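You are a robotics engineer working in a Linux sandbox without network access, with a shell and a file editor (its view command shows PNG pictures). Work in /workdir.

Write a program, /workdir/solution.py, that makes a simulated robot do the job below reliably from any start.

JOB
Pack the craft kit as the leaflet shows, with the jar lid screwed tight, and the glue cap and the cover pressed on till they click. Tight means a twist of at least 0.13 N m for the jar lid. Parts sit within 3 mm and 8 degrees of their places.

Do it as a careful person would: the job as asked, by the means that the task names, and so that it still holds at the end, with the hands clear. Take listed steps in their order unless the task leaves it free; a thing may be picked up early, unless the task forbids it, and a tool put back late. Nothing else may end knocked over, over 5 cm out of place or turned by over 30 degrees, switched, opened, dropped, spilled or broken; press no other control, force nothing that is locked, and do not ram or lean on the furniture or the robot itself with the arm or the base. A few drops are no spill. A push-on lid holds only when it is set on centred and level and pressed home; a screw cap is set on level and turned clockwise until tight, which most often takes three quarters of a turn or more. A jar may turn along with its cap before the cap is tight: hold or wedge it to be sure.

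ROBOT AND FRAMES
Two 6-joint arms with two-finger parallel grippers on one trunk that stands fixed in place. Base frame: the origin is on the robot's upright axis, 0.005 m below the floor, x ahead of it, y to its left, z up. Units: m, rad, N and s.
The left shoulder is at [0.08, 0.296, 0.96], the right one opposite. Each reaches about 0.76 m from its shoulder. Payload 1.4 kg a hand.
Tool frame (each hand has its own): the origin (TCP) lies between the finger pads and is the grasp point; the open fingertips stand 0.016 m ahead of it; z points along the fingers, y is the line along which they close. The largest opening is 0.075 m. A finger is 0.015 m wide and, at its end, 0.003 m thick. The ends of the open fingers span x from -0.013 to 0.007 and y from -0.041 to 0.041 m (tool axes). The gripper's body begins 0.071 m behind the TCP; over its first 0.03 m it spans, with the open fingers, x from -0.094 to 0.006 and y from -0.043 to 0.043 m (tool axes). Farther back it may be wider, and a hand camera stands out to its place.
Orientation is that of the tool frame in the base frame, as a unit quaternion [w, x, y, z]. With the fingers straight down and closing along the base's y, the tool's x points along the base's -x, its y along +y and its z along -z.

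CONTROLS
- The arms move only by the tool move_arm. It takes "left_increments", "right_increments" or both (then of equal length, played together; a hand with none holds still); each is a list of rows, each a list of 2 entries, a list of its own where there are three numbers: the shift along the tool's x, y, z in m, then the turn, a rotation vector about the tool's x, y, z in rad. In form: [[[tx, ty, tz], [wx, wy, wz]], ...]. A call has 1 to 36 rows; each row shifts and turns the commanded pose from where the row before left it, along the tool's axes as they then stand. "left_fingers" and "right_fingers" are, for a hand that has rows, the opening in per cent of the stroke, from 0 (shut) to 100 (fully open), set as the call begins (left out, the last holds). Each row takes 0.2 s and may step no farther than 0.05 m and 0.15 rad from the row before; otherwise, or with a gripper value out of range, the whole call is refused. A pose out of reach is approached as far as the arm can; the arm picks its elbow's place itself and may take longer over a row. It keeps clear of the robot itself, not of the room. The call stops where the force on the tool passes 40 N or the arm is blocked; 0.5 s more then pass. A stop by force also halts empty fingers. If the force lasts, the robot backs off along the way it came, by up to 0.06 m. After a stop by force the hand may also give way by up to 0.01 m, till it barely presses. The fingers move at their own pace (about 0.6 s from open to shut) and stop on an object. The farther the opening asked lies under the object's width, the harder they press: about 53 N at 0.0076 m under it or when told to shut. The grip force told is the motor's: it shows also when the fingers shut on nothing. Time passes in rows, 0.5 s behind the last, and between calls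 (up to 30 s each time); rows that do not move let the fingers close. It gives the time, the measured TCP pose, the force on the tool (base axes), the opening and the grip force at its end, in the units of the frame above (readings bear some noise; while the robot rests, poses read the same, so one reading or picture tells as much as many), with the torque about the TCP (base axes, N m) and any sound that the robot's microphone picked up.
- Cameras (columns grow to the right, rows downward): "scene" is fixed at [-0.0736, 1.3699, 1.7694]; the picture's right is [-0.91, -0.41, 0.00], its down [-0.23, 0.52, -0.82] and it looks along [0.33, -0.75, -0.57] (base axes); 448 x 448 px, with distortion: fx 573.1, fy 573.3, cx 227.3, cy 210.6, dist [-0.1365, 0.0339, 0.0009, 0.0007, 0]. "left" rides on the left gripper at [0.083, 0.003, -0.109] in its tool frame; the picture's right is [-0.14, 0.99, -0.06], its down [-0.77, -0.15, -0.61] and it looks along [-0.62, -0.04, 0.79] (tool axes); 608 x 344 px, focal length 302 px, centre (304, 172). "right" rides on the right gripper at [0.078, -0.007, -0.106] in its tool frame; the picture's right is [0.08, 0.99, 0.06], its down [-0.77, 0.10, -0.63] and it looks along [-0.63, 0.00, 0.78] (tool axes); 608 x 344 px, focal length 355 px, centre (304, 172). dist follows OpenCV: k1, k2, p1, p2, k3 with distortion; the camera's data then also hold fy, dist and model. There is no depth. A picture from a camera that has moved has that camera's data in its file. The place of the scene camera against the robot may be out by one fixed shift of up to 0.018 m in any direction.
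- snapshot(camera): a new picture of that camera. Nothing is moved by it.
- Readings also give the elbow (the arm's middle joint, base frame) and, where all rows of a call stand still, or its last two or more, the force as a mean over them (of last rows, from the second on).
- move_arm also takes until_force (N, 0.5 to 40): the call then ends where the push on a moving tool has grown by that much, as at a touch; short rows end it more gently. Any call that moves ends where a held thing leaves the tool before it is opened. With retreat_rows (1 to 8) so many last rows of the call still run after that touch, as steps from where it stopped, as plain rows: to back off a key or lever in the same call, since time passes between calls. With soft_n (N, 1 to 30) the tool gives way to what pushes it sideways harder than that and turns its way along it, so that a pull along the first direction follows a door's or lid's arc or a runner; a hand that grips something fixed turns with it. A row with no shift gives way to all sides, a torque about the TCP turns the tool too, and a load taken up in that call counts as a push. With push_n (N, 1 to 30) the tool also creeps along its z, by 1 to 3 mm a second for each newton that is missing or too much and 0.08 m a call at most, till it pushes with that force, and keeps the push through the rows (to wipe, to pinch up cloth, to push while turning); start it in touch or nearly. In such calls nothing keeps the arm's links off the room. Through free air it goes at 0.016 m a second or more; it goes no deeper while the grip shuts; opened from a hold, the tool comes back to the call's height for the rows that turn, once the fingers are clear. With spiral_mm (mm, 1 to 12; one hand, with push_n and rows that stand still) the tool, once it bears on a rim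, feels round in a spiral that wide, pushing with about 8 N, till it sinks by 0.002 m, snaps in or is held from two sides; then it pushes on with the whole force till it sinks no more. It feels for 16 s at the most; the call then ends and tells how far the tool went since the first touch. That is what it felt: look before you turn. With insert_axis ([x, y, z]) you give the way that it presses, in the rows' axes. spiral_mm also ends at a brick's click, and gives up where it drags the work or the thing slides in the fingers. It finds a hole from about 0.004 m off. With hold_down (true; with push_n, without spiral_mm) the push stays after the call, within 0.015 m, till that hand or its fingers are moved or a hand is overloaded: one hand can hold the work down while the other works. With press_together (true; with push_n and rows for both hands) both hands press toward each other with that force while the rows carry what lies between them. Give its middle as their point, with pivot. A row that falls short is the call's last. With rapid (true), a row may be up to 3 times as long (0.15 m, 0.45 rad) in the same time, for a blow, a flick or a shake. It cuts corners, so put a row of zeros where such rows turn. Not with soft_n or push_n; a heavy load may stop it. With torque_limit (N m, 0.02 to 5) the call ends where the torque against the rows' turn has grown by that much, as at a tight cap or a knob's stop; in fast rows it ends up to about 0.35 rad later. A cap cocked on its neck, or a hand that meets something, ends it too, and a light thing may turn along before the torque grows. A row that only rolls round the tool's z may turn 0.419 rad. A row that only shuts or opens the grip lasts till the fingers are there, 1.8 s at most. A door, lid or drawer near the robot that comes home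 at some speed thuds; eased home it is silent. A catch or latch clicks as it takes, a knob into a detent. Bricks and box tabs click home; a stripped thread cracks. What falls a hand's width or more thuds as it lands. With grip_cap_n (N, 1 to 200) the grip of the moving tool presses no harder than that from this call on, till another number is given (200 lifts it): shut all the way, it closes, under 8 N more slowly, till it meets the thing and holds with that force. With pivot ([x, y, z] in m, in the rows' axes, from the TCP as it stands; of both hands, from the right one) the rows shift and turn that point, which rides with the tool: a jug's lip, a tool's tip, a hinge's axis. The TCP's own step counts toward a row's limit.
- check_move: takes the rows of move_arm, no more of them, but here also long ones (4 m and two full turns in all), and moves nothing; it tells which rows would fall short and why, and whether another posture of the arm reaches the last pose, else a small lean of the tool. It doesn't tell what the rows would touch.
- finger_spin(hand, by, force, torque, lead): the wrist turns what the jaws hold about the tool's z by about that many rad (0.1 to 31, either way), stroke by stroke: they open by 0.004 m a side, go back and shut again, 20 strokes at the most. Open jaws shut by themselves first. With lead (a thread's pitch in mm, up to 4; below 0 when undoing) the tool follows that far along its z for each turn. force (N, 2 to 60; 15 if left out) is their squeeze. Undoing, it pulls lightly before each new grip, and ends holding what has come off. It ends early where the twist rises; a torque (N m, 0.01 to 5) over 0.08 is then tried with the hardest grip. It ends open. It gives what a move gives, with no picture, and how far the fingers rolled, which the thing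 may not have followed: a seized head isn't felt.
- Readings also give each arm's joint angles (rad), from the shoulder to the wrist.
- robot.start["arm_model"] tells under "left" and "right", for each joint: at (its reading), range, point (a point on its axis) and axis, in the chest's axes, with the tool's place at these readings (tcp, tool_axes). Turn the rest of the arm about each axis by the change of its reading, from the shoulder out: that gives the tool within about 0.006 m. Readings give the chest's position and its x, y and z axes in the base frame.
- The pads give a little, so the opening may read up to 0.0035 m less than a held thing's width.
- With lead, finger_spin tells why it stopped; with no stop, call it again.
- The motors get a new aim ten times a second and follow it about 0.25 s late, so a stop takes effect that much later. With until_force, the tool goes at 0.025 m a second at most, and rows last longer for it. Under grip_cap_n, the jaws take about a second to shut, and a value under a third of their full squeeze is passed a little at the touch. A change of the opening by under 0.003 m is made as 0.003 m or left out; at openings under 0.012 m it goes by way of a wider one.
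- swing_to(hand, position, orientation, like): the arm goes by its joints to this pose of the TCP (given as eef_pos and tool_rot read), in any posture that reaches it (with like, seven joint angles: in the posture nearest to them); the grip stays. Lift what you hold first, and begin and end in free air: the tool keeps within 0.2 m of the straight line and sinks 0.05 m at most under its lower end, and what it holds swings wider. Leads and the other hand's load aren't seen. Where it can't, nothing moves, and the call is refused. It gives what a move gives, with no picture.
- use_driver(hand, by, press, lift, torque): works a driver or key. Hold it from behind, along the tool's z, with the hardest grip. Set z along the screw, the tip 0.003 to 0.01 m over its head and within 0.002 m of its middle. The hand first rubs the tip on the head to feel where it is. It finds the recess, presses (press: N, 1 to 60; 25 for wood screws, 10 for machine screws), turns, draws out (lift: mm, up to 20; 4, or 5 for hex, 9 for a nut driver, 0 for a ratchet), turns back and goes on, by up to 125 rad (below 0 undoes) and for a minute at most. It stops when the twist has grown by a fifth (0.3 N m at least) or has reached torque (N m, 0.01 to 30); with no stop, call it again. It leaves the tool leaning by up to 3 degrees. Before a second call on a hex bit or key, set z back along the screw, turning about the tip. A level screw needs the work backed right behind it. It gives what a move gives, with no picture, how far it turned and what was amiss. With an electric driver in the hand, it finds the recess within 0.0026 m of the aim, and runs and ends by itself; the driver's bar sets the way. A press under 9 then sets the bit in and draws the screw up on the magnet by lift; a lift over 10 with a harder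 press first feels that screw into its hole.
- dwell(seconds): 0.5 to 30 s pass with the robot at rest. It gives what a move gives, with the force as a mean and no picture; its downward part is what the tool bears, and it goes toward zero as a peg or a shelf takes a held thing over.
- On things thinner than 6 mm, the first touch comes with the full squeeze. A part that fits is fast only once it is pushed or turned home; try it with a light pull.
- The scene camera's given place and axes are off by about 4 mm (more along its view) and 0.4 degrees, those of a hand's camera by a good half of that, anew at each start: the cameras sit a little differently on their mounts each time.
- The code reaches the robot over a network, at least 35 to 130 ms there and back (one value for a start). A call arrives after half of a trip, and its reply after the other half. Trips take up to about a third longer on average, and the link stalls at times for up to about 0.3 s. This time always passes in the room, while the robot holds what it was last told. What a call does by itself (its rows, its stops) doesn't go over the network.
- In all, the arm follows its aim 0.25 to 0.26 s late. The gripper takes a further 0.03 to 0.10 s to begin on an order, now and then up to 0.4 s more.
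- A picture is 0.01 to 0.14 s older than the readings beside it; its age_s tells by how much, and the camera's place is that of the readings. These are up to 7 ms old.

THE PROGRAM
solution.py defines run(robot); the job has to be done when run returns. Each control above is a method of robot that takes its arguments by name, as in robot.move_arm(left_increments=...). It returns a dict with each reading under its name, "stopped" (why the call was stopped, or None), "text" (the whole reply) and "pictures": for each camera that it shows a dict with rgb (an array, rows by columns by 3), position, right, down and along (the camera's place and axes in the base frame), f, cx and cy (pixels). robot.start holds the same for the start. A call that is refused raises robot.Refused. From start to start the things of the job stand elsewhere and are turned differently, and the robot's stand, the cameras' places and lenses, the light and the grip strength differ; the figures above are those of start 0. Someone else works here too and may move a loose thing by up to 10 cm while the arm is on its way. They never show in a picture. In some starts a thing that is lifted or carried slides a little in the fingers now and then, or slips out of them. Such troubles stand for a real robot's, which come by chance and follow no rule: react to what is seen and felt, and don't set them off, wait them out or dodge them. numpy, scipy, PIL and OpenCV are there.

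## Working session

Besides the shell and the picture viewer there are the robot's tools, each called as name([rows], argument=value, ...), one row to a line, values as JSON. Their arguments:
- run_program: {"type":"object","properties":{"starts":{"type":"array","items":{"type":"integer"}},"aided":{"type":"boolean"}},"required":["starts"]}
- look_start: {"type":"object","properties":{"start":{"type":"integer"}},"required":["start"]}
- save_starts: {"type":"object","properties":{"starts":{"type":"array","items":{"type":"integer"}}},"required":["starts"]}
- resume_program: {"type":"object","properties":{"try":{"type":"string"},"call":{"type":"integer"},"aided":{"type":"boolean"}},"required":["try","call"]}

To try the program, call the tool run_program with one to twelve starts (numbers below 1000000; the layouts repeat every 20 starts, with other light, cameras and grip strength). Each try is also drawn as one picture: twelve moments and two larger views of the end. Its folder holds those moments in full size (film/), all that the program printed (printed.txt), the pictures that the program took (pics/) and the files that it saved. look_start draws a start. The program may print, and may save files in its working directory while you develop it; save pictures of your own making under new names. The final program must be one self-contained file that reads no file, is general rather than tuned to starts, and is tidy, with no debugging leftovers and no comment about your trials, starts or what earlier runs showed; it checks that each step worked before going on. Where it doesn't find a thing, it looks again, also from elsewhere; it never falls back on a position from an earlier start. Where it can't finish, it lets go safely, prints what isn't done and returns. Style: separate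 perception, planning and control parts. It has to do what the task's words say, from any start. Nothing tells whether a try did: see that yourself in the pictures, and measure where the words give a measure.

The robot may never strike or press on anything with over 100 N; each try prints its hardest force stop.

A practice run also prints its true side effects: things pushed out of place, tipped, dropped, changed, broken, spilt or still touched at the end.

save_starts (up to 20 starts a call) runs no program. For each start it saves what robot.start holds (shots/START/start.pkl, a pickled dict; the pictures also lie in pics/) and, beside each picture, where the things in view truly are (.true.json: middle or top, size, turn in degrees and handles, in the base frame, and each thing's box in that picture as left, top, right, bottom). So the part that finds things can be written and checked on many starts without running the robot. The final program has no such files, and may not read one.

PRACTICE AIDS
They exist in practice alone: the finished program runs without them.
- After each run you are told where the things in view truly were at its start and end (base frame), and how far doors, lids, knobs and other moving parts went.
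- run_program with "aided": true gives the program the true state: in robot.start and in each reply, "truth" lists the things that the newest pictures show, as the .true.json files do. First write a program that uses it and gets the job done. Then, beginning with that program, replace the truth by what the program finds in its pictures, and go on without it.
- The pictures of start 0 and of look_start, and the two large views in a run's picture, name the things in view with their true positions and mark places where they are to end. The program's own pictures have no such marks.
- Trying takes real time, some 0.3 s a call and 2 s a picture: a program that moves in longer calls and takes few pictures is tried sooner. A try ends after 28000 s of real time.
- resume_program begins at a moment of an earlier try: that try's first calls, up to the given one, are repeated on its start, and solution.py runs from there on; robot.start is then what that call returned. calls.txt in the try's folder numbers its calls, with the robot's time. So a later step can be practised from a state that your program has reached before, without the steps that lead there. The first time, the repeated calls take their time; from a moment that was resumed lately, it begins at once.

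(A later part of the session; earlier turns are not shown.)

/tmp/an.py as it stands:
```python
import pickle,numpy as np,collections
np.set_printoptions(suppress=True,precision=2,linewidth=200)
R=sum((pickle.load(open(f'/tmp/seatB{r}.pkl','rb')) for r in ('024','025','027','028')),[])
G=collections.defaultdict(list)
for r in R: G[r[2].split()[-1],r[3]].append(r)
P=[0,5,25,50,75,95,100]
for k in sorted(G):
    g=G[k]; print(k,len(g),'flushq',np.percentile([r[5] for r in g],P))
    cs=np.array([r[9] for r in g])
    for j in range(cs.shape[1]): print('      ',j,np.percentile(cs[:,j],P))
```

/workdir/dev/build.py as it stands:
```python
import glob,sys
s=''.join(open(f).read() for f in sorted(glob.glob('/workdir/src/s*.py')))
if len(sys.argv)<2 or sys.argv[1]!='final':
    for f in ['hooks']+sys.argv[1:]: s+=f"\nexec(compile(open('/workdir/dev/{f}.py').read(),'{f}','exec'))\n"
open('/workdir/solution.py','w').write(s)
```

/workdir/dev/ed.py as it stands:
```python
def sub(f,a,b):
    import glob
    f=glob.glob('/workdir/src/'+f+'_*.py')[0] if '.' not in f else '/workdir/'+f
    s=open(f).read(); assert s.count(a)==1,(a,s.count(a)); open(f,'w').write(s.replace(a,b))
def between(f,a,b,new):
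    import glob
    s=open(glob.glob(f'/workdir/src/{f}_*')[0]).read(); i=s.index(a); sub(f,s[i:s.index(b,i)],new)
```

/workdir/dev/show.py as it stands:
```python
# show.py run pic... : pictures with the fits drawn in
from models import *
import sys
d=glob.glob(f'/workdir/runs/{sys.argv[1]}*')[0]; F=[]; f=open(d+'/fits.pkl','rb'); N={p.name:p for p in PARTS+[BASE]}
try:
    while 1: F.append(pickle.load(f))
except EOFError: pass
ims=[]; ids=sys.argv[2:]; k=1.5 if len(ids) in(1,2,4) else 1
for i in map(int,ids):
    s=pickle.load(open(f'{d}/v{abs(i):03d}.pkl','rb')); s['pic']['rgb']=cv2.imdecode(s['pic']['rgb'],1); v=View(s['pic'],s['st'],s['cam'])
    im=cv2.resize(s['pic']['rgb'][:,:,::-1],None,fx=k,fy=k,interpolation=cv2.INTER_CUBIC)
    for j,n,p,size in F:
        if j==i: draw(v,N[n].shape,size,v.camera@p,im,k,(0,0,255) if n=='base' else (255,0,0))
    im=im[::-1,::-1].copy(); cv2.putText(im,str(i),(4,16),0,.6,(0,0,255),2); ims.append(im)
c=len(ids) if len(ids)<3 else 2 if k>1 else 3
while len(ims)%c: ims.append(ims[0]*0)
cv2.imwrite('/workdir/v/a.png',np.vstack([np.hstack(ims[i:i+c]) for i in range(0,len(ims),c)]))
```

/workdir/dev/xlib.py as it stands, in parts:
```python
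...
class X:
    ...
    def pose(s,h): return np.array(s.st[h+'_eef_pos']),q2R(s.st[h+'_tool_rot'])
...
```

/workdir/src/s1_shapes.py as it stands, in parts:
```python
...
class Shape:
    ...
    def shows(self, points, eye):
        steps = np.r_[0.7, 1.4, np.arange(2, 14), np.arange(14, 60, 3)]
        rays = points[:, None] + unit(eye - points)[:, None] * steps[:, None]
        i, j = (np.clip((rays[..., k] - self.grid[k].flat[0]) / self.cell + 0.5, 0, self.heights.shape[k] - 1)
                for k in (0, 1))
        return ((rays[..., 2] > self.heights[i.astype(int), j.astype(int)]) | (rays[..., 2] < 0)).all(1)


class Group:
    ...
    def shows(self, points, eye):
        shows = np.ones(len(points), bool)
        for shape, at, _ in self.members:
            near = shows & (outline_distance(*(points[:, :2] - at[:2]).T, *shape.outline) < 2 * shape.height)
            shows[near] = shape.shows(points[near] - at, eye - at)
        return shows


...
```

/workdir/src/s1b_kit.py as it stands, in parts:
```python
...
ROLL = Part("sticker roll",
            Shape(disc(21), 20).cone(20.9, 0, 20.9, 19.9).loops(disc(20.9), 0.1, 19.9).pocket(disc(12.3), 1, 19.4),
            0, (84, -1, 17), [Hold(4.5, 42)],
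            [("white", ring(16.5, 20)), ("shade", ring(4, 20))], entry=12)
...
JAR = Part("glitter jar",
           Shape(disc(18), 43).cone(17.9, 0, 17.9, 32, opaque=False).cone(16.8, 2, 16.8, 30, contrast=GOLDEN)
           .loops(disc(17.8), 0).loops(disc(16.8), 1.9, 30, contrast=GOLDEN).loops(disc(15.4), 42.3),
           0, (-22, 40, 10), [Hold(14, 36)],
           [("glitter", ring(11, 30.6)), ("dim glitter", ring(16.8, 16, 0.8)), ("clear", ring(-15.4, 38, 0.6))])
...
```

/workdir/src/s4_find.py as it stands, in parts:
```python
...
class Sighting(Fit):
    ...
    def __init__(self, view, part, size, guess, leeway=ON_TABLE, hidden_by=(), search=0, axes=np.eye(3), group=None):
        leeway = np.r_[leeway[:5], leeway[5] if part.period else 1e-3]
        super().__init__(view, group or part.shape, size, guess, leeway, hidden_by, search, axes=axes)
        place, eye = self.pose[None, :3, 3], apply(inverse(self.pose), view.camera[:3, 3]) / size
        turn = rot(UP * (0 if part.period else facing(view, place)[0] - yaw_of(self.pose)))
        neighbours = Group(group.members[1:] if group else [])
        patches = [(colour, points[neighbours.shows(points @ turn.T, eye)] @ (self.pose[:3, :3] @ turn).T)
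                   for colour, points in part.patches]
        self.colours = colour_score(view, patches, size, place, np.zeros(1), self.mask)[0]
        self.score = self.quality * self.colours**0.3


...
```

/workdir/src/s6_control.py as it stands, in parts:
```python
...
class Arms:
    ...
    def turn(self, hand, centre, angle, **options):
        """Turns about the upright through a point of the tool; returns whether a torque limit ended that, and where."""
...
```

```bash
cat >> /tmp/an.py <<'E'
print('----')
for r in R:
    d,i,name,was,q,fq,share,count,off,cs=r
    highest=0.0055 if name=='jar lid' else 0.0025
    askew=np.hypot(*off[:2])>0.0028 or not -0.0035<off[2]<highest or np.hypot(*off[3:5])>0.09
    bq=fq if askew else q
    ok=bq>0.42 and bq*cs[0]**0.3>0.25 and (bq>q-0.05 or off[2]<-0.002)
    if ok!=was: print(d,i,name,was,'q %.2f f %.2f sh %.2f'%(q,fq,share),count,off*([1000]*3+[57]*3),np.array(cs))
E
python /tmp/an.py | sed -n '/----/,$p'
```

```text
----
024_start100 63 pink chalk False q 0.68 f 0.63 sh 1.00 222 [-1.44 -0.28 -1.55 -1.41  6.31  0.91] [0.13 0.28 0.54 0.99 0.99]
024_start100 139 glue cap True q 0.76 f 0.62 sh 0.88 69 [-1.53  3.45  1.    0.91 -0.18 -0.  ] [0.78 0.89 0.97 0.99]
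024_start102 23 orange chalk False q 0.70 f 0.64 sh 0.90 198 [-1.    0.91 -1.37  3.16  1.38  0.06] [0.07 0.03 0.06 0.99 0.99]
024_start102 55 orange chalk True q 0.73 f 0.63 sh 0.74 162 [ 0.07 -0.52  0.58 -5.54  0.99  0.22] [0.99 0.92 0.96 0.98 0.94]
024_start102 55 grey chalk False q 0.58 f 0.51 sh 0.85 189 [-0.44 -0.36 -5.62 -1.36 -3.31  0.42] [0.75 0.02 0.44 0.94 0.91]
024_start107 170 glue cap True q 0.65 f 0.56 sh 1.00 62 [-1.33  0.33  5.08  1.06 -2.51  0.  ] [0.97 0.99 0.98 0.99]
024_start107 198 jar lid True q 0.77 f 0.67 sh 1.00 109 [-0.25 -0.14  3.42  9.87 -5.54 -0.  ] [1.   0.91 0.95]
024_start114 65 yellow chalk True q 0.75 f 0.69 sh 0.81 185 [ 0.08 -0.95  0.47 -5.37  0.02  0.4 ] [0.97 0.98 0.99 0.99 0.89]
024_start118 68 grey chalk False q 0.66 f 0.53 sh 0.92 201 [ 0.14 -1.43 -7.18 -1.44 -2.99  0.06] [0.33 0.02 0.5  0.96 0.72]
025_start101 148 grey chalk True q 0.59 f 0.51 sh 0.55 81 [ 0.68  0.19  7.51 -3.34 -0.47 -0.41] [0.3  0.02 0.95 0.57 0.97]
025_start101 166 glue cap True q 0.62 f 0.53 sh 1.00 58 [ 2.   -1.18  4.68  0.27  3.15  0.  ] [0.99 0.98 0.96 0.99]
025_start101 167 glue cap True q 0.62 f 0.55 sh 1.00 58 [ 0.75 -0.43  3.1   1.31  4.05  0.01] [0.99 0.98 0.97 0.99]
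025_start101 170 glitter jar True q 0.48 f 0.44 sh 1.00 245 [ 0.05 -0.59  3.75  2.35  1.35 -0.  ] [0.01 0.98 0.02 0.98]
025_start101 170 glue cap True q 0.63 f 0.54 sh 1.00 58 [ 0.35 -0.05  3.42  2.02  5.74  0.  ] [0.99 0.98 0.98 0.99]
025_start101 170 jar lid False q 0.80 f 0.60 sh 1.00 118 [ 0.19 -0.72  3.27  2.    0.99 -0.  ] [0.61 0.89 0.97]
025_start101 171 glitter jar True q 0.42 f 0.40 sh 1.00 228 [-0.11 -0.75  3.25  0.98 -0.08 -0.  ] [0.01 0.97 0.02 0.97]
025_start101 171 jar lid False q 0.76 f 0.63 sh 1.00 118 [-0.1  -0.73  2.65  2.23 -1.21 -0.  ] [0.93 0.95 0.97]
025_start101 172 glitter jar True q 0.42 f 0.38 sh 1.00 228 [-0.37 -0.95 -1.76 -0.22  0.51 -0.  ] [0.01 0.96 0.02 0.97]
025_start101 172 jar lid False q 0.77 f 0.64 sh 1.00 120 [-0.06 -0.62  2.32  2.31 -1.04  0.  ] [0.84 0.95 0.97]
025_start104 137 glue cap False q 0.46 f 0.41 sh 0.60 46 [-1.78  0.21  0.72  3.46 -1.12  0.  ] [0.6  0.03 0.96 0.6 ]
025_start104 139 glue bottle True q 0.61 f 0.55 sh 1.00 171 [-0.1   0.21  4.82  0.26 -0.77 -0.  ] [0.99 0.8  0.59 0.85]
025_start104 139 glitter jar False q 0.46 f 0.46 sh 1.00 231 [ 0.65 -0.26 -1.93  1.05  1.21  0.  ] [0.97 0.67 0.03 0.94]
025_start104 140 glitter jar False q 0.51 f 0.50 sh 1.00 234 [-0.45 -0.04  1.5  -0.21 -0.49 -0.  ] [0.95 0.66 0.02 0.94]
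025_start104 141 glitter jar False q 0.48 f 0.45 sh 1.00 232 [ 1.24 -0.14 -0.78 -0.48 -2.5   0.  ] [0.92 0.53 0.03 0.94]
025_start104 174 glue bottle True q 0.62 f 0.56 sh 1.00 171 [-0.05  0.24  4.95  0.21 -0.66  0.  ] [0.99 0.81 0.67 0.85]
025_start104 174 glitter jar False q 0.47 f 0.47 sh 1.00 231 [ 0.69 -0.26 -1.66  1.01  0.94  0.  ] [0.98 0.68 0.03 0.94]
025_start104 175 glitter jar False q 0.53 f 0.53 sh 1.00 235 [-0.6  -0.1   1.33 -0.31 -0.23 -0.  ] [0.96 0.61 0.02 0.94]
025_start104 176 glitter jar False q 0.47 f 0.44 sh 1.00 232 [ 1.03 -0.14 -0.94 -0.72 -2.35  0.  ] [0.92 0.52 0.03 0.94]
025_start105 26 yellow chalk False q 0.71 f 0.57 sh 0.41 70 [-1.14  1.04 -7.34 -0.8  -1.96 -1.18] [0.6  0.6  0.03 0.99 0.6 ]
025_start105 121 grey chalk True q 0.71 f 0.65 sh 1.00 183 [-1.2  -0.96  0.95 -1.26  7.49  0.23] [0.99 0.98 0.99 0.86 0.91]
025_start105 125 glitter jar True q 0.35 f 0.32 sh 1.00 221 [ 0.01 -0.15 -3.38  3.91  0.67  0.  ] [0.01 0.06 0.02 0.98]
025_start105 125 jar lid False q 0.79 f 0.55 sh 1.00 120 [ 0.23 -0.61  3.58  0.36 -0.24  0.  ] [0.62 0.94 0.97]
025_start105 126 glitter jar True q 0.34 f 0.30 sh 1.00 222 [-0.3  -0.47 -3.87 -0.74  1.54 -0.  ] [0.01 0.02 0.02 0.97]
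025_start105 126 jar lid False q 0.75 f 0.62 sh 1.00 118 [ 0.3  -0.33  2.7   1.18 -1.37  0.  ] [0.97 0.97 0.96]
025_start105 127 glitter jar True q 0.34 f 0.31 sh 1.00 218 [ 0.03 -0.32 -1.54  2.7  -4.14  0.  ] [0.01 0.02 0.02 0.96]
025_start105 127 jar lid False q 0.77 f 0.59 sh 1.00 120 [ 0.1  -0.38  2.86  1.08 -0.62  0.  ] [0.95 0.8  0.97]
025_start105 147 glue cap True q 0.58 f 0.00 sh 0.47 36 [  2.27  -0.49 -12.91   3.56  -1.23  -0.01] [0.6  0.6  0.95 0.6 ]
025_start108 19 pink chalk False q 0.64 f 0.46 sh 0.47 75 [-0.9   1.87 -6.21 -1.49 -3.95 -0.31] [0.6  0.6  0.01 0.98 0.6 ]
025_start108 60 grey chalk True q 0.69 f 0.64 sh 0.97 207 [-1.07  1.24  0.3   2.06  5.55  0.09] [1.   0.56 0.99 0.87 0.94]
025_start108 125 glue cap True q 0.77 f 0.67 sh 0.41 29 [ 0.32 -0.18  0.02  2.82 -4.34 -0.  ] [0.6  0.98 0.96 0.6 ]
025_start108 133 orange chalk True q 0.70 f 0.62 sh 1.00 200 [-1.25  0.29  1.    3.16  4.31  0.18] [0.99 0.98 0.99 0.99 0.92]
025_start109 45 pink chalk False q 0.58 f 0.48 sh 0.55 119 [-1.31  0.17 -0.14  2.83 -3.39 -0.59] [0.2  0.01 0.6  0.99 0.96]
025_start109 168 glue cap True q 0.80 f 0.54 sh 0.53 29 [-0.14  0.75  4.94 -2.82  0.23 -0.  ] [0.94 0.6  0.99 0.99]
028_start104 27 orange chalk False q 0.56 f 0.45 sh 0.95 207 [-1.1   1.   -6.59 -0.27  3.33  0.16] [0.21 0.37 0.01 0.99 0.89]
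028_start104 50 grey chalk False q 0.56 f 0.50 sh 0.80 179 [-0.66  0.02  1.56 -2.19  3.26  0.17] [0.35 0.49 0.03 0.95 0.8 ]
028_start104 119 jar lid False q 0.51 f 0.33 sh 0.55 70 [-2.24 -0.34 -3.39  4.18  2.3   0.  ] [0.31 0.68 0.74]
028_start112 127 yellow chalk True q 0.85 f 0.73 sh 1.00 230 [-0.35 -1.05  1.07 -5.43  1.96  0.17] [0.99 0.99 0.99 0.99 0.91]
028_start112 128 glitter jar False q 0.62 f 0.59 sh 1.00 234 [ 0.13  1.13  0.47  1.66 -0.89 -0.  ] [0.89 0.03 0.03 0.95]
028_start112 129 glitter jar False q 0.57 f 0.57 sh 1.00 232 [-0.49 -0.37  0.13 -0.38 -1.02 -0.  ] [0.86 0.02 0.03 0.95]
028_start112 130 glitter jar False q 0.55 f 0.54 sh 0.95 223 [-1.05 -0.17 -0.03  0.24  0.03 -0.  ] [0.82 0.03 0.47 0.95]
028_start112 163 glitter jar False q 0.62 f 0.60 sh 1.00 234 [-0.09  1.05  0.38  1.64 -0.5  -0.  ] [0.93 0.03 0.03 0.95]
028_start112 164 glitter jar False q 0.57 f 0.56 sh 1.00 230 [-0.57 -0.32  0.64 -0.29 -1.3   0.  ] [0.84 0.02 0.03 0.95]
028_start112 165 glitter jar False q 0.55 f 0.53 sh 0.91 214 [-1.17 -0.25  0.35  0.18 -0.11 -0.  ] [0.77 0.04 0.48 0.95]
028_start112 198 glitter jar False q 0.61 f 0.58 sh 1.00 234 [ 0.04  1.25  0.43  2.06 -0.86 -0.  ] [0.94 0.03 0.03 0.95]
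028_start112 199 glitter jar False q 0.60 f 0.60 sh 1.00 230 [-0.93 -0.51 -0.72 -0.64  0.07 -0.  ] [0.82 0.02 0.03 0.95]
028_start112 200 glitter jar False q 0.55 f 0.55 sh 0.89 209 [-1.05 -0.22 -0.18  0.11  0.21 -0.  ] [0.8  0.04 0.57 0.95]
028_start115 44 grey chalk False q 0.62 f 0.53 sh 0.65 146 [ 0.39 -0.27 -1.11 -4.84 -0.88 -2.  ] [0.56 0.05 0.17 0.89 0.97]
028_start116 30 stamp False q 0.49 f 0.46 sh 0.41 97 [-0.48 -0.1  -0.27 -1.7   3.23 -0.67] [0.6  0.03 0.6 ]
028_start116 110 stamp True q 0.60 f 0.39 sh 0.60 89 [ 1.93  1.3  -8.7   3.86  4.92 -1.08] [0.02 0.2  0.99]
028_start117 35 grey chalk False q 0.52 f 0.42 sh 0.83 184 [-0.95 -1.19 -4.96 -4.98 -3.5  -0.81] [0.62 0.05 0.49 0.92 0.82]
```

```bash
cd /workdir/dev; python - <<'E'
from ed import *
sub('s4','''        patches = [(colour, points[neighbours.shows(points @ turn.T, eye)] @ (self.pose[:3, :3] @ turn).T)
                   for colour, points in part.patches]
''','''        base_shows_through = group and part in (ROLL, JAR)
        patches = [(colour, points[neighbours.shows(points @ turn.T, eye)] @ (self.pose[:3, :3] @ turn).T)
                   for colour, points in part.patches[:1 if base_shows_through else None]]
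''')
E
python build.py; grep -hE "torque_limit|gauge tips|DONE jar lid|END" ../runs/028_start11[135]/log.txt | cut -c1-200 | head -90
```

```text
 DONE jar lid TRUE [0.7 0.1] z[ 4.2 15.2] tilt0 yaw90.0
  #408 move r n24 t594.9 [ 460.9 -125.5  800.5] F [ 3.6  1.3 13.2] Mz 0.09 o 0.0358 {'torque_limit': 0.05} 
 DONE jar lid TRUE [0.7 0.1] z[ 3.2 14.2] tilt0 yaw-30.0 2.1 False
  #422 move r n24 t623.1 [ 460.6 -125.   800.8] F [3.4 0.4 8.2] Mz 0.08 o 0.0356 {'torque_limit': 0.05} 
 DONE jar lid TRUE [ 0.8 -0.9] z[ 2.2 13.2] tilt0 yaw211.0 4.2 False
  #439 move r n24 t656.6 [ 459.1 -124.1  799.2] F [ 3.  -0.3 13.6] Mz 0.06 o 0.0356 {'torque_limit': 0.05} 
 DONE jar lid TRUE [-0.2 -1.1] z[ 1.2 12.2] tilt0 yaw91.0 6.3 False
  !#453 move r n24 t679.1 [ 465.2 -126.1  800.4] F [4.2 2.2 4.7] Mz -0.05 o 0.0358 {'torque_limit': 0.05} stopped in row 6 (right hand): the torque grew by the amount asked; the commanded pose is now 
  !#462 move r n20 t694.1 [ 463.3 -128.   797.9] F [-2.1 -0.9 11.9] Mz -0.03 o 0.0358 {'torque_limit': 0.17} stopped in row 5 (right hand): the torque grew by the amount asked; the commanded pose is n
  !#469 move r n9 t704.6 [ 462.6 -128.2  797.9] F [ 3.7  1.9 14.2] Mz -0.04 o 0.0358 {'torque_limit': 0.14} stopped in row 3 (right hand): the torque grew by the amount asked; the commanded pose is no
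  !#476 move r n10 t715.2 [ 462.2 -128.6  797.4] F [-1.5 -0.6 13.9] Mz -0.01 o 0.0358 {'torque_limit': 0.22} stopped in row 3 (right hand): the torque grew by the amount asked; the commanded pose is n
 gauge tips 2.1
 DONE jar lid TRUE [-0.3 -0.1] z[ 1.2 12.2] tilt0 yaw47.0 7.0 True
END [] cpu83
 DONE jar lid TRUE [ 0.  -0.6] z[ 3.2 14.2] tilt0 yaw145.0
  #472 move r n24 t679.2 [ 447.7 -151.   806. ] F [-1.9 -1.   8.8] Mz 0.05 o 0.0331 {'torque_limit': 0.05} 
 DONE jar lid TRUE [-0.9 -0.4] z[ 2.2 13.2] tilt0 yaw25.0 2.1 False
  #488 move r n24 t710.8 [ 449.1 -153.   807. ] F [3.9 1.8 9.3] Mz 0.07 o 0.0331 {'torque_limit': 0.05} 
 DONE jar lid TRUE [ 0.  -0.6] z[ 2.2 12.2] tilt0 yaw-96.0 4.2 False
  #502 move r n24 t739.2 [ 448.2 -151.1  806.6] F [3.8 0.4 9.2] Mz 0.02 o 0.0331 {'torque_limit': 0.05} 
 DONE jar lid TRUE [ 0.  -0.6] z[ 1.2 11.2] tilt0 yaw145.0 6.3 False
  !#518 move r n24 t768.1 [ 448.  -153.6  807.7] F [-4.7 -1.8  0.8] Mz -0.04 o 0.0331 {'torque_limit': 0.05} stopped in row 16 (right hand): the torque grew by the amount asked; the commanded pose is 
  !#528 move r n11 t785.5 [ 447.2 -153.7  805.4] F [ 0.7  1.3 13.7] Mz -0.01 o 0.0331 {'torque_limit': 0.17} stopped in row 6 (right hand): the torque grew by the amount asked; the commanded pose is n
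 DONE jar lid TRUE [ 0.  -0.6] z[ 0.2 10.2] tilt0 yaw47.0 8.0 False
  !#547 move r n24 t815.4 [ 450.7 -155.8  808.4] F [3.4 2.6 5.6] Mz -0.02 o 0.0331 {'torque_limit': 0.05} stopped in row 3 (right hand): the torque grew by the amount asked; the commanded pose is now 
  !#555 move r n24 t827.8 [ 449.4 -158.   806.5] F [ 2.   3.6 15.7] Mz -0.03 o 0.0331 {'torque_limit': 0.17} stopped in row 3 (right hand): the torque grew by the amount asked; the commanded pose is n
  !#561 move r n10 t836.8 [ 448.7 -159.5  806.5] F [ 2.8  3.1 14.8] Mz 0.0 o 0.0331 {'torque_limit': 0.14} stopped in row 3 (right hand): the torque grew by the amount asked; the commanded pose is now
  #567 move r n11 t848.9 [ 443.7 -161.4  798.5] F [ 2.9  1.4 32.4] Mz 0.12 o 0.0331 {'torque_limit': 0.22} 
 gauge tips 2.2
 DONE jar lid TRUE [ 0.  -0.6] z[ 0.2 10.2] tilt0 yaw4.0 8.7 True
END [] cpu90
 DONE jar lid TRUE [-0.  -0.2] z[ 5.3 15.3] tilt0 yaw-84.0
  #372 move l n24 t546.0 [424.6  36.3 803.8] F [ 1.  -2.3 12. ] Mz 0.05 o 0.0347 {'torque_limit': 0.05} 
 DONE jar lid TRUE [-0.  -0.2] z[ 4.3 14.3] tilt0 yaw157.0 2.1 False
  !#387 move l n24 t575.8 [423.5  35.5 801.6] F [-4.   3.2  0.8] Mz -0.03 o 0.0347 {'torque_limit': 0.05} stopped in row 20 (left hand): the torque grew by the amount asked; the commanded pose is now 
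 DONE jar lid TRUE [-0.  -0.2] z[ 3.3 13.3] tilt0 yaw52.0 3.9 False
  #401 move l n24 t604.0 [424.1  37.3 803.1] F [-0.3 -1.3  9.7] Mz 0.07 o 0.0347 {'torque_limit': 0.05} 
 DONE jar lid TRUE [-1.  -0.2] z[ 2.3 13.3] tilt0 yaw-67.0 6.0 False
  #417 move l n24 t636.4 [423.1  35.8 804. ] F [ 2.  -2.1 11.5] Mz 0.06 o 0.0347 {'torque_limit': 0.05} 
 DONE jar lid TRUE [-0.  -0.2] z[ 1.3 12.3] tilt0 yaw173.0 8.1 False
  !#433 move l n24 t664.2 [423.2  35.2 802.6] F [-4.4  3.4 -0.1] Mz -0.02 o 0.035 {'torque_limit': 0.05} stopped in row 13 (left hand): the torque grew by the amount asked; the commanded pose is now t
  !#442 move l n14 t679.4 [421.   35.9 799.9] F [-1.3  1.4 12.4] Mz -0.01 o 0.035 {'torque_limit': 0.17} stopped in row 6 (left hand): the torque grew by the amount asked; the commanded pose is now th
  !#449 move l n9 t689.7 [420.8  36.5 799.9] F [-2.1  2.1 13.4] Mz 0.0 o 0.035 {'torque_limit': 0.14} stopped in row 3 (left hand): the torque grew by the amount asked; the commanded pose is now the m
  !#456 move l n10 t701.6 [419.7  36.8 800.1] F [-2.1  1.6 13. ] Mz 0.0 o 0.035 {'torque_limit': 0.22} stopped in row 6 (left hand): the torque grew by the amount asked; the commanded pose is now the 
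 gauge tips -0.3
 DONE jar lid TRUE [-0.  -0.2] z[ 0.3 11.3] tilt0 yaw72.0 9.8 True
END [] cpu81
```

```bash
cd /workdir/dev; ./ctx 028_start112 610,634 bottle; echo; ./ctx 028_start113 395,462 nothing | grep -v '^ #' ; echo;  ./ctx 028_start115 695,708 cap; echo; ./ctx 028_start104 862,880 nothing
```

```text
 fit 101 glue bottle q0.72 c0.25 sh1.00 n213 [-0.9 -0.4 0.7 -0. 0. 0. ]
 #260 move r n2 t366.9 [ 589.2 -297.1 824.8] F [-2.2 0.2 0.2] Mz -0.04 o 0.0403 
 fit 102 glue bottle q0.72 c0.21 sh1.00 n213 [ 0. -1.3 0.8 -0.1 0. 0. ]
 #262 move r n15 t370.7 [ 608.2 -297.1 777.7] F [-0.1 -0.5 1. ] Mz 0.01 o 0.0403 uf 
 #263 move r n3 t371.9 [ 607.3 -298.5 777. ] F [4.2 0.2 0. ] Mz -0.03 o 0.0403 uf 
 #264 move r n3 t374.2 [ 609. -298.2 778.7] F [ 5.3 -0.6 0.1] Mz 0.01 o 0.0234 {'grip_cap_n': 18} 
 fit 103 glue bottle q0.75 c0.01 sh0.74 n163 [ 0.2 -0.3 0.6 -0.4 0.1 0. ]
 fit 103 glue bottle q0.75 c0.01 sh0.75 n164 [-0. -0.1 -0. -0.1 0. 0. ]
 #266 move r n8 t376.6 [ 607.8 -298.2 800.7] F [ 2.1 0.2 -1.3] Mz 0.02 o 0.0234 
 fit 104 glue bottle q0.78 c0.01 sh0.74 n163 [ 0. 0.1 -0.1 0.1 0.4 0. ]
 fit 104 glue bottle q0.78 c0.01 sh0.74 n163 [-0. 0.1 -0. 0.1 0. 0. ]
 #268 move r n17 t380.8 [438.9 -25.5 815.8] F [0.1 0.3 1.3] Mz 0.05 o 0.0234 
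SETBACK lost sight of the glue bottle or its seat
 #270 move r n7 t383.0 [439.4 -25.5 845.3] F [-0.1 -0.8 -3.4] Mz 0.03 o 0.0234 
 #271 move r n16 t386.9 [ 608.1 -297.7 804.6] F [ 0.2 -0.2 1.1] Mz -0.03 o 0.0234 
 fit 106 glue bottle q0.79 c0.01 sh0.74 n163 [-0. 0. -0.1 0. 0.4 0. ]

 gauge [ 1.5 0.7 10.9 0.3 -0.2 0.7] TRUE [1.7 2.6] z[ 7.7 25.7] tilt4 yaw-4.0
 gauge [ 2.2 0.3 9. -0.1 -0.2 0.3] TRUE [2.7 2.4] z[ 5.7 23.7] tilt4 yaw-4.0
 gaugeS [ 2.4 -0. 6.5 -0.2 -0.2 -0.1] TRUE [2.7 2.4] z[ 5.7 20.7] tilt3 yaw-4.0
 gauge [ 1.9 -0.7 14.1 0.4 -1.3 -2.7] TRUE [ 2. -0.5] z[15.7 30.7] tilt2 yaw-4.0
 gauge [-2.2 -0.4 9.5 0.2 0.2 -0.3] TRUE [ 1.1 -4.4] z[10.7 26.7] tilt2 yaw-2.0
 gaugeS [-2.1 -0.5 4.1 0.5 -0.3 -0.5] TRUE [ 1.1 -4.4] z[ 5.7 20.7] tilt2 yaw-2.0
SETBACK the grey chalk doesn't go in

 DONE glitter jar TRUE [0.4 0.3] z[ 0.3 42.3] tilt0 yaw190.0
MOVE @304 glue cap seat left lean0 w17 cost0.0 [505.6 338. ] [419.4 115.3] cpu66
 #305 move l n13 t444.4 [519.8 323. 791.2] F [1.1 1.4 1.2] Mz 0.0 o 0.0318 
 fit 116 glue cap q0.28 c0.00 sh1.00 n67 [10.3 -3.9 0.9 -0. -0. -0. ]
 FIND {'glue cap': None}
SETBACK the glue cap isn't where it was
 #307 move l n2 t445.5 [519.8 323. 791.2] F [1. 0.2 0.5] Mz 0.05 o 0.0318 
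 #308 move l n7 t447.4 [519.6 323.2 829.2] F [ 0.1 -0.4 -0.4] Mz 0.0 o 0.0318 
 #309 move l n21 t452.3 [504.4 257. 935.3] F [ 4.3 0.5 -0.5] Mz -0.04 o 0.0028 

 #346 move r n2 t488.3 [ 510.7 -154.1 780.8] F [-4.9 -3.4 0. ] Mz -0.01 o 0.0505 
 #348 move r n8 t490.8 [ 510.5 -158.2 771.8] F [-6.9 -0.5 10.3] Mz 0.04 o 0.0502 uf 
 #349 move r n6 t492.6 [ 510.6 -157.7 770.7] F [-6.3 -0.6 15.7] Mz -0.01 o 0.0502 uf 
 #350 move r n3 t493.7 [ 510.6 -157.9 770.1] F [-7.6 1.1 19.5] Mz 0.02 o 0.0498 uf 
 #351 move r n3 t494.8 [ 510.8 -157.7 769.4] F [-3.6 1.5 23.2] Mz -0.05 o 0.0498 uf 
SETBACK the hand doesn't get to its place
 #352 move r n5 t496.4 [ 510.8 -157. 771.8] F [-7.7 -1.2 11.7] Mz -0.1 o 0.0498 
 #353 move r n5 t497.9 [ 517.3 -148.6 768.7] F [-3.9 -1.7 0.1] Mz -0.02 o 0.0505 
 #354 move r n5 t499.5 [ 517.5 -147.6 767.7] F [-2.3 -1.3 0.4] Mz -0.03 o 0.0505 
```

```bash
cd /workdir/dev; ./ctx 028_start104 835,890 lid; ./ctx 028_start112 626,632 base; ./ctx 028_start113 300,462 grey | grep -v '^ #'; python show.py 028_start112 105 -105
```

```text
 gauge [ 0.4 -0.4 18.2 0.1 -0.2 -0. ] TRUE [ 1.7 -0.6] z[18.4 37.4] tilt1 yaw-81.0
 #332 move l n11 t464.9 [346.7 55.2 818.3] F [-0.8 0.3 3.2] Mz 0.02 o 0.0152 
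 gaugeS [ 0.1 0.2 1.2 0.1 -0.3 -0. ] TRUE [1.8 0.4] z[ 1.4 20.4] tilt1 yaw-81.0
 #334 move l n5 t466.8 [346.9 55.6 818. ] F [-2. 1.8 4.3] Mz 0.04 o 0.0152 
 #335 move l n5 t468.4 [347.1 55.5 817.3] F [ 0.1 0.3 10.6] Mz -0.01 o 0.0152 
 #336 move l n3 t469.5 [347. 55.5 817.2] F [-2.4 1.4 9.1] Mz 0.0 o 0.0152 {'grip_cap_n': 30.0} 
 #337 move l n5 t471.1 [347. 55.7 816.5] F [-2.1 1.3 14.4] Mz 0.06 o 0.0152 
 !#338 move l n5 t472.6 [346.7 55.5 815.4] F [-2.4 0.9 16.7] Mz 0.02 o 0.0152 heard: snap
 #339 move l n5 t474.1 [345.7 55.3 816.4] F [ 1.9 -2. 10. ] Mz -0.03 o 0.0152 
 #340 move l n5 t475.7 [346. 55.2 817.2] F [ 2.3 -3.1 3.6] Mz -0.02 o 0.0152 
 #341 move l n2 t477.2 [345.7 55.3 817.5] F [ 1.2 -0.2 0.2] Mz -0.01 o 0.0251 
 #342 move l n8 t479.4 [347.4 54.6 845.8] F [-0.1 -0.3 -2.5] Mz -0.01 o 0.0251 
 DONE glue cap TRUE [1.8 0.4] z[ 1.4 20.4] tilt1 yaw-81.0
MOVE @342 jar lid seat right lean0 w37 cost0.5 [ 502.5 -176.7] [407.4 51.3] cpu74
 #343 move l n12 t482.5 [ 244.8 274.2 1039.3] F [ 0.1 -0.4 -2.8] Mz 0.02 o 0.0201 
 #344 move r n16 t486.3 [ 505.8 -156.6 789.4] F [ 0.2 -0.1 0.4] Mz -0.02 o 0.0505 
 fit 127 jar lid q0.73 c0.81 sh1.00 n121 [ 3.7 4.3 -0.3 0. 0. 0. ]
 #346 move r n2 t488.3 [ 510.7 -154.1 780.8] F [-4.9 -3.4 0. ] Mz -0.01 o 0.0505 
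 fit 128 jar lid q0.68 c0.53 sh1.00 n121 [-0.2 0.1 -1.3 0.1 0. 0. ]
 #348 move r n8 t490.8 [ 510.5 -158.2 771.8] F [-6.9 -0.5 10.3] Mz 0.04 o 0.0502 uf 
 #349 move r n6 t492.6 [ 510.6 -157.7 770.7] F [-6.3 -0.6 15.7] Mz -0.01 o 0.0502 uf 
 #350 move r n3 t493.7 [ 510.6 -157.9 770.1] F [-7.6 1.1 19.5] Mz 0.02 o 0.0498 uf 
 #351 move r n3 t494.8 [ 510.8 -157.7 769.4] F [-3.6 1.5 23.2] Mz -0.05 o 0.0498 uf 
SETBACK the hand doesn't get to its place
 #352 move r n5 t496.4 [ 510.8 -157. 771.8] F [-7.7 -1.2 11.7] Mz -0.1 o 0.0498 
 #353 move r n5 t497.9 [ 517.3 -148.6 768.7] F [-3.9 -1.7 0.1] Mz -0.02 o 0.0505 
 #354 move r n5 t499.5 [ 517.5 -147.6 767.7] F [-2.3 -1.3 0.4] Mz -0.03 o 0.0505 
 #355 move r n5 t501.0 [ 516.6 -147.9 766.2] F [-1.2 -1.1 0.9] Mz -0.05 o 0.0505 
 #356 move r n2 t501.9 [ 516.6 -147.9 766.2] F [-2.5 -0.4 1.4] Mz 0.0 o 0.0505 
 #357 move r n7 t503.9 [ 516.6 -147.7 805.2] F [-1.8 -1.2 -1.6] Mz -0.07 o 0.0505 
MOVE @357 jar lid seat right lean0 w37 cost1.1 [ 506. -172.3] [406.3 50.3] cpu76
 #358 move r n6 t505.8 [ 509.2 -153.3 791.7] F [-0.5 -0.3 1.3] Mz 0.02 o 0.0505 
 #268 move r n17 t380.8 [438.9 -25.5 815.8] F [0.1 0.3 1.3] Mz 0.05 o 0.0234 
 fit 105 base q0.79 c1.00 sh0.09 n102 [ 1.1 0.8 -0.3 -0.5 -0. -0.4]
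SETBACK lost sight of the glue bottle or its seat
 #270 move r n7 t383.0 [439.4 -25.5 845.3] F [-0.1 -0.8 -3.4] Mz 0.03 o 0.0234 
 #271 move r n16 t386.9 [ 608.1 -297.7 804.6] F [ 0.2 -0.2 1.1] Mz -0.03 o 0.0234 
 fit 54 grey chalk q0.79 c0.31 sh1.00 n235 [ 0.4 -0.6 0.2 -0. 0.1 -0.2]
 fit 55 grey chalk q0.76 c0.02 sh0.43 n100 [ 0.8 0.1 0.8 -0. -0. 1.6]
 fit 55 grey chalk q0.78 c0.02 sh0.43 n101 [ 0.2 0.2 -0. 0. -0. 0.6]
 fit 56 grey chalk q0.81 c0.02 sh0.42 n100 [ 0.1 -0. -0.1 -0. -0.2 0.1]
 fit 56 grey chalk q0.81 c0.02 sh0.42 n100 [ 0.1 0. -0.1 0. -0. 0.1]
 fit 57 grey chalk q0.71 c0.01 sh0.42 n99 [-0.2 0.3 0.2 0.4 0.1 0.8]
 fit 57 grey chalk q0.71 c0.01 sh0.42 n100 [-0.2 0.2 0.2 0.1 0. 0.7]
 gauge [-2.2 1.3 29.7 -0.3 0.1 1.3] TRUE [-0.4 -2. ] z[29.7 43.7] tilt1 yaw-2.0
 fit 58 grey chalk q0.77 c0.02 sh0.42 n100 [ 1.2 0.3 -1.6 1.2 -0.8 -1.5]
 fit 58 grey chalk q0.71 c0.00 sh0.42 n100 [ 0.2 0.2 -0.5 0.1 -0. -0.4]
 gauge [ 1.4 -2.2 9.1 -0.2 0. -0.7] TRUE [4.2 0. ] z[ 9.7 23.7] tilt1 yaw-3.0
 fit 59 grey chalk q0.75 c0.00 sh0.42 n99 [-0.3 0. 0.4 0.7 0.2 0.4]
 fit 59 grey chalk q0.75 c0.00 sh0.42 n99 [-0.2 -0. 0.3 0.1 0. 0.4]
 gauge [-1.3 -0.6 8.5 0.3 0.1 0.3] TRUE [ 1.8 -1.5] z[ 8.7 22.7] tilt0 yaw-3.0
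 fit 60 grey chalk q0.77 c0.02 sh0.42 n99 [ 0.5 -0. -0.6 1.1 -0.2 -1.5]
 fit 60 grey chalk q0.76 c0.03 sh0.42 n99 [ 0.2 -0.1 -0.4 0.3 0. -1.2]
 gauge [-0.5 0.7 8.7 0.2 0. -1.3] TRUE [ 0.8 -1.2] z[ 9.7 23.7] tilt1 yaw-3.0
 fit 61 grey chalk q0.73 c0.02 sh0.42 n99 [ 0.5 0.2 -0.7 0.9 -0.5 -0.1]
 fit 61 grey chalk q0.75 c0.00 sh0.42 n99 [-0.2 0.1 0.2 0. 0. 0.9]
 gauge [-0.5 -0.2 9. 0.2 0. 0.9] TRUE [ 2. -0.5] z[ 9.7 23.7] tilt1 yaw-2.0
 fit 62 grey chalk q0.82 c0.02 sh0.39 n87 [ 1.7 0.3 -1.7 0.7 -2.1 -1.1]
 fit 62 grey chalk q0.77 c0.00 sh0.39 n88 [-0.4 -0. 0.7 0.2 -0. 0.2]
 gaugeS [0.3 0.3 6.3 0.5 0. 1.2] TRUE [1.3 0.7] z[ 5.7 20.7] tilt1 yaw-2.0
 fit 63 grey chalk q0.72 c0.00 sh0.42 n99 [ 0.3 0.3 -0.3 0.1 -0.8 0.6]
 fit 63 grey chalk q0.71 c0.00 sh0.42 n100 [-0.2 0.1 0.2 0.1 -0. 0.5]
 gauge [-0.8 0.2 15.7 0.6 0.1 1.7] TRUE [ 1.1 -0.3] z[14.7 29.7] tilt2 yaw-2.0
 fit 64 grey chalk q0.71 c0.01 sh0.45 n108 [ 0.5 0. -0.7 0.4 -0.7 -0.5]
 fit 64 grey chalk q0.71 c0.01 sh0.45 n108 [ 0.1 -0.1 -0.2 0.1 -0. -0.4]
 gauge [-0.2 0.2 9.1 0.4 0.1 -0.4] TRUE [ 1.1 -0.3] z[ 8.7 23.7] tilt2 yaw-4.0
 fit 65 grey chalk q0.71 c0.01 sh0.40 n90 [ 0.8 0.6 -0.5 0.3 -2. 0.9]
 fit 65 grey chalk q0.69 c0.01 sh0.39 n88 [-0.8 0.1 1.4 0.1 -0.1 0.9]
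 gaugeS [-1.2 0.7 7.3 0.5 0.1 0.4] TRUE [ 1.1 -0.3] z[ 4.7 20.7] tilt3 yaw-4.0
 fit 66 grey chalk q0.69 c0.01 sh0.45 n106 [ 1.4 0.2 -1.3 0.5 -1.9 -0.5]
 fit 66 grey chalk q0.64 c0.00 sh0.45 n107 [ 0.2 -0.1 -0. 0.1 -0.1 -0.3]
 gauge [-2. 0.4 16.9 0.3 0.5 -0.4] TRUE [ 0.8 -1.2] z[14.7 30.7] tilt3 yaw-4.0
 fit 67 grey chalk q0.67 c0.01 sh0.49 n116 [ 1.2 0.6 -1.5 0. -2. 0.7]
 fit 67 grey chalk q0.63 c0.01 sh0.47 n112 [ 0. 0.3 -0.1 0.1 -0.1 0.6]
 gauge [ 1.5 0.7 10.9 0.3 -0.2 0.7] TRUE [1.7 2.6] z[ 7.7 25.7] tilt4 yaw-4.0
 fit 68 grey chalk q0.65 c0.00 sh0.54 n129 [ 1.2 0.3 -1.4 -0.1 -2. 0.1]
 fit 68 grey chalk q0.63 c0.00 sh0.54 n127 [-0.1 0.1 0.1 -0. -0.1 0.1]
 gauge [ 2.2 0.3 9. -0.1 -0.2 0.3] TRUE [2.7 2.4] z[ 5.7 23.7] tilt4 yaw-4.0
 fit 69 grey chalk q0.76 c0.01 sh0.38 n85 [ 0.9 0.1 -0.7 -0.3 0. -0.4]
 fit 69 grey chalk q0.77 c0.01 sh0.38 n85 [ 0.9 0.1 -0.7 -0.1 -0. -0.4]
 gaugeS [ 2.4 -0. 6.5 -0.2 -0.2 -0.1] TRUE [2.7 2.4] z[ 5.7 20.7] tilt3 yaw-4.0
 fit 70 grey chalk q0.65 c0.02 sh0.52 n123 [-3.3 -1. -4.3 -0.4 0.1 -1.5]
 fit 70 grey chalk q0.65 c0.02 sh0.52 n123 [-3.3 -1. -4.3 -0.4 0.1 -1.5]
 gauge [ 1.9 -0.7 14.1 0.4 -1.3 -2.7] TRUE [ 2. -0.5] z[15.7 30.7] tilt2 yaw-4.0
 fit 71 grey chalk q0.76 c0.01 sh0.42 n98 [ 0.1 -0. -0.2 0.2 -0. -0.3]
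 fit 71 grey chalk q0.75 c0.01 sh0.42 n98 [ 0.1 -0. -0.2 0.1 0. -0.2]
 gauge [-2.2 -0.4 9.5 0.2 0.2 -0.3] TRUE [ 1.1 -4.4] z[10.7 26.7] tilt2 yaw-2.0
 fit 72 grey chalk q0.83 c0.01 sh0.38 n85 [ 1. 0.1 -0.9 0.3 -1.2 -0.4]
 fit 72 grey chalk q0.82 c0.01 sh0.38 n85 [ 0.2 -0. -0.1 0. -0.1 -0.2]
 gaugeS [-2.1 -0.5 4.1 0.5 -0.3 -0.5] TRUE [ 1.1 -4.4] z[ 5.7 20.7] tilt2 yaw-2.0
SETBACK the grey chalk doesn't go in
```

View /workdir/v/a.png

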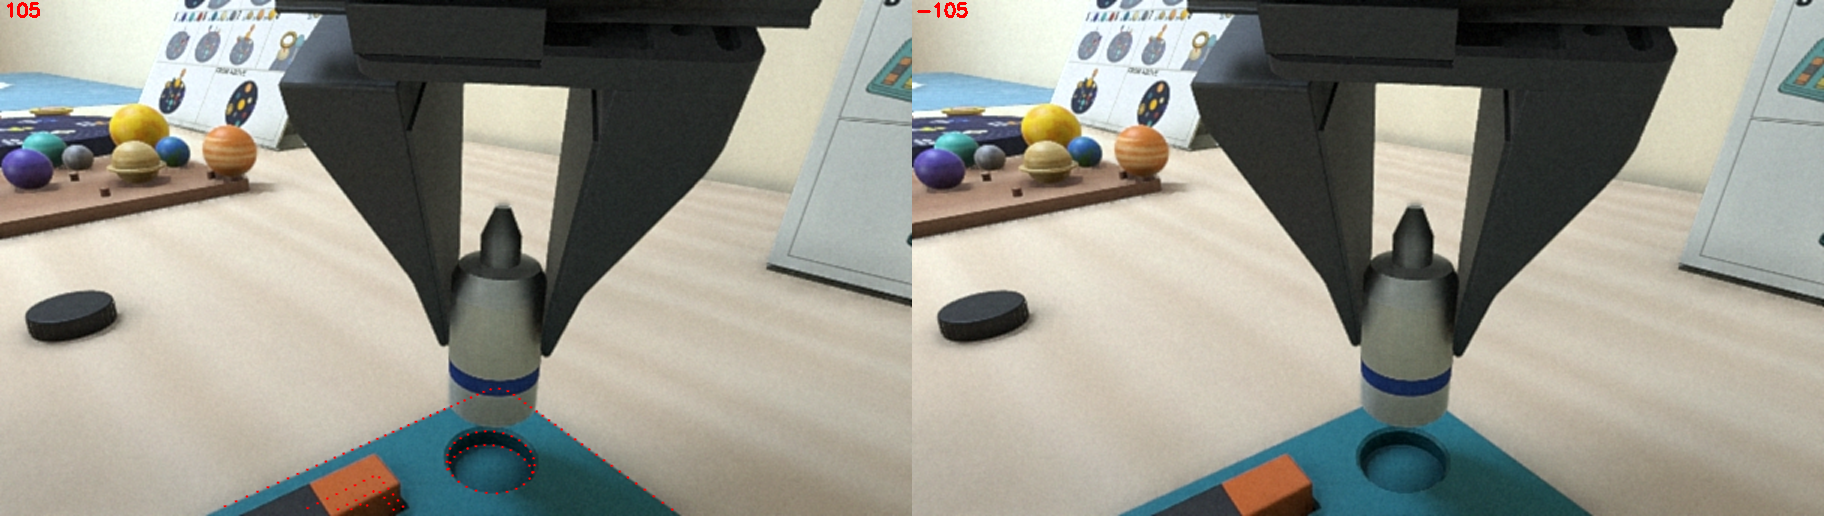

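```bash
cd /workdir/dev; ./ctx 028_start104 888,915 lid; grep -n "jar lid" ../runs/028_start104/log.txt | sed -n 1,8p | cut -c1-200; python show.py 028_start104 127 128 129 130; sed -n 345,350p ../runs/028_start104/calls.txt | cut -c1-700
```

```text
 fit 129 jar lid q0.71 c0.75 sh1.00 n121 [ 0. -0.4 -0.5 0.1 0. 0. ]
 #360 move r n2 t507.8 [ 509.2 -154.5 778.9] F [1.5 0.5 1.4] Mz -0.02 o 0.0505 
 fit 130 jar lid q0.70 c0.50 sh1.00 n121 [ 0.6 -0.7 -0.7 0.1 0. 0. ]
 #362 move r n7 t510.1 [ 510.8 -155.7 765.3] F [-4.4 -1.1 2.1] Mz 0.02 o 0.0505 uf 
 #363 move r n3 t511.9 [ 511.7 -155.4 764.6] F [-1.3 -1.2 0.3] Mz 0.04 o 0.0338 {'grip_cap_n': 25} 
 fit 131 jar lid q0.61 c0.06 sh0.62 n75 [-0.1 -1.1 -0.4 0. 0.1 0. ]
 fit 131 jar lid q0.61 c0.06 sh0.62 n75 [-0. 0. -0. 0. 0.1 0. ]
 #365 move r n8 t514.1 [ 511.5 -156.2 790. ] F [ 2.2 1.3 -0.5] Mz 0.0 o 0.0338 
 fit 132 jar lid q0.69 c0.06 sh0.60 n73 [-0.1 -1.1 1.4 -3.1 -0.1 -0. ]
 fit 132 jar lid q0.71 c0.05 sh0.60 n73 [-0. 0.2 -0.2 0. -0. 0. ]
 #367 move r n15 t517.9 [398.8 70.3 836.6] F [3.9 4.1 0.8] Mz 0.0 o 0.0338 
 fit 133 jar lid q0.72 c0.08 sh0.61 n74 [-0.3 0.6 -0.7 1.2 0.5 -0. ]
 fit 133 jar lid q0.72 c0.08 sh0.61 n74 [-0. 0. -0. 0. 0. -0.]
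 gauge [-1.2 -2.2 24.7 -0.3 0.9 0. ] TRUE [-1.4 -2.4] z[25.4 35.4] tilt1 yaw101.0
38: FIND {'orange chalk': [663.0, 340.0], 'yellow chalk': [523.0, 247.0], 'grey chalk': [430.0, 68.0], 'pink chalk': [396.0, 145.0], 'stamp': [473.0, 350.0], 'spool': [544.0, -461.0], 'sticker roll': 
44:    fit 19 jar lid q0.76 c0.77 sh0.78 n100 [-1.1  0.9  0.3 -0.1 -0.   0. ]
53:    fit 20 jar lid q0.73 c0.92 sh0.60 n78 [ 1.7  1.8  0.3 -0.1 -0.1  0. ]
107:    fit 27 jar lid q0.83 c0.84 sh1.00 n131 [ 0.5 -3.9  1.1 -0.  -0.   0. ]
576:    fit 88 jar lid q0.77 c0.89 sh0.53 n67 [-2.5 -1.   0.3 -0.   0.  -0. ]
583:    fit 89 jar lid q0.76 c0.87 sh0.36 n46 [ 0.3 -1.8  0.3 -0.   0.  -0. ]
858:MOVE @342 jar lid seat right lean0 w37 cost0.5 [ 502.5 -176.7] [407.4  51.3] cpu74
866:    fit 127 jar lid q0.73 c0.81 sh1.00 n121 [ 3.7  4.3 -0.3  0.   0.   0. ]
345 486.4 s snapshot
346 488.3 s move_arm
347 488.4 s snapshot
348 490.8 s move_arm
349 492.6 s move_arm
350 493.7 s move_arm
```

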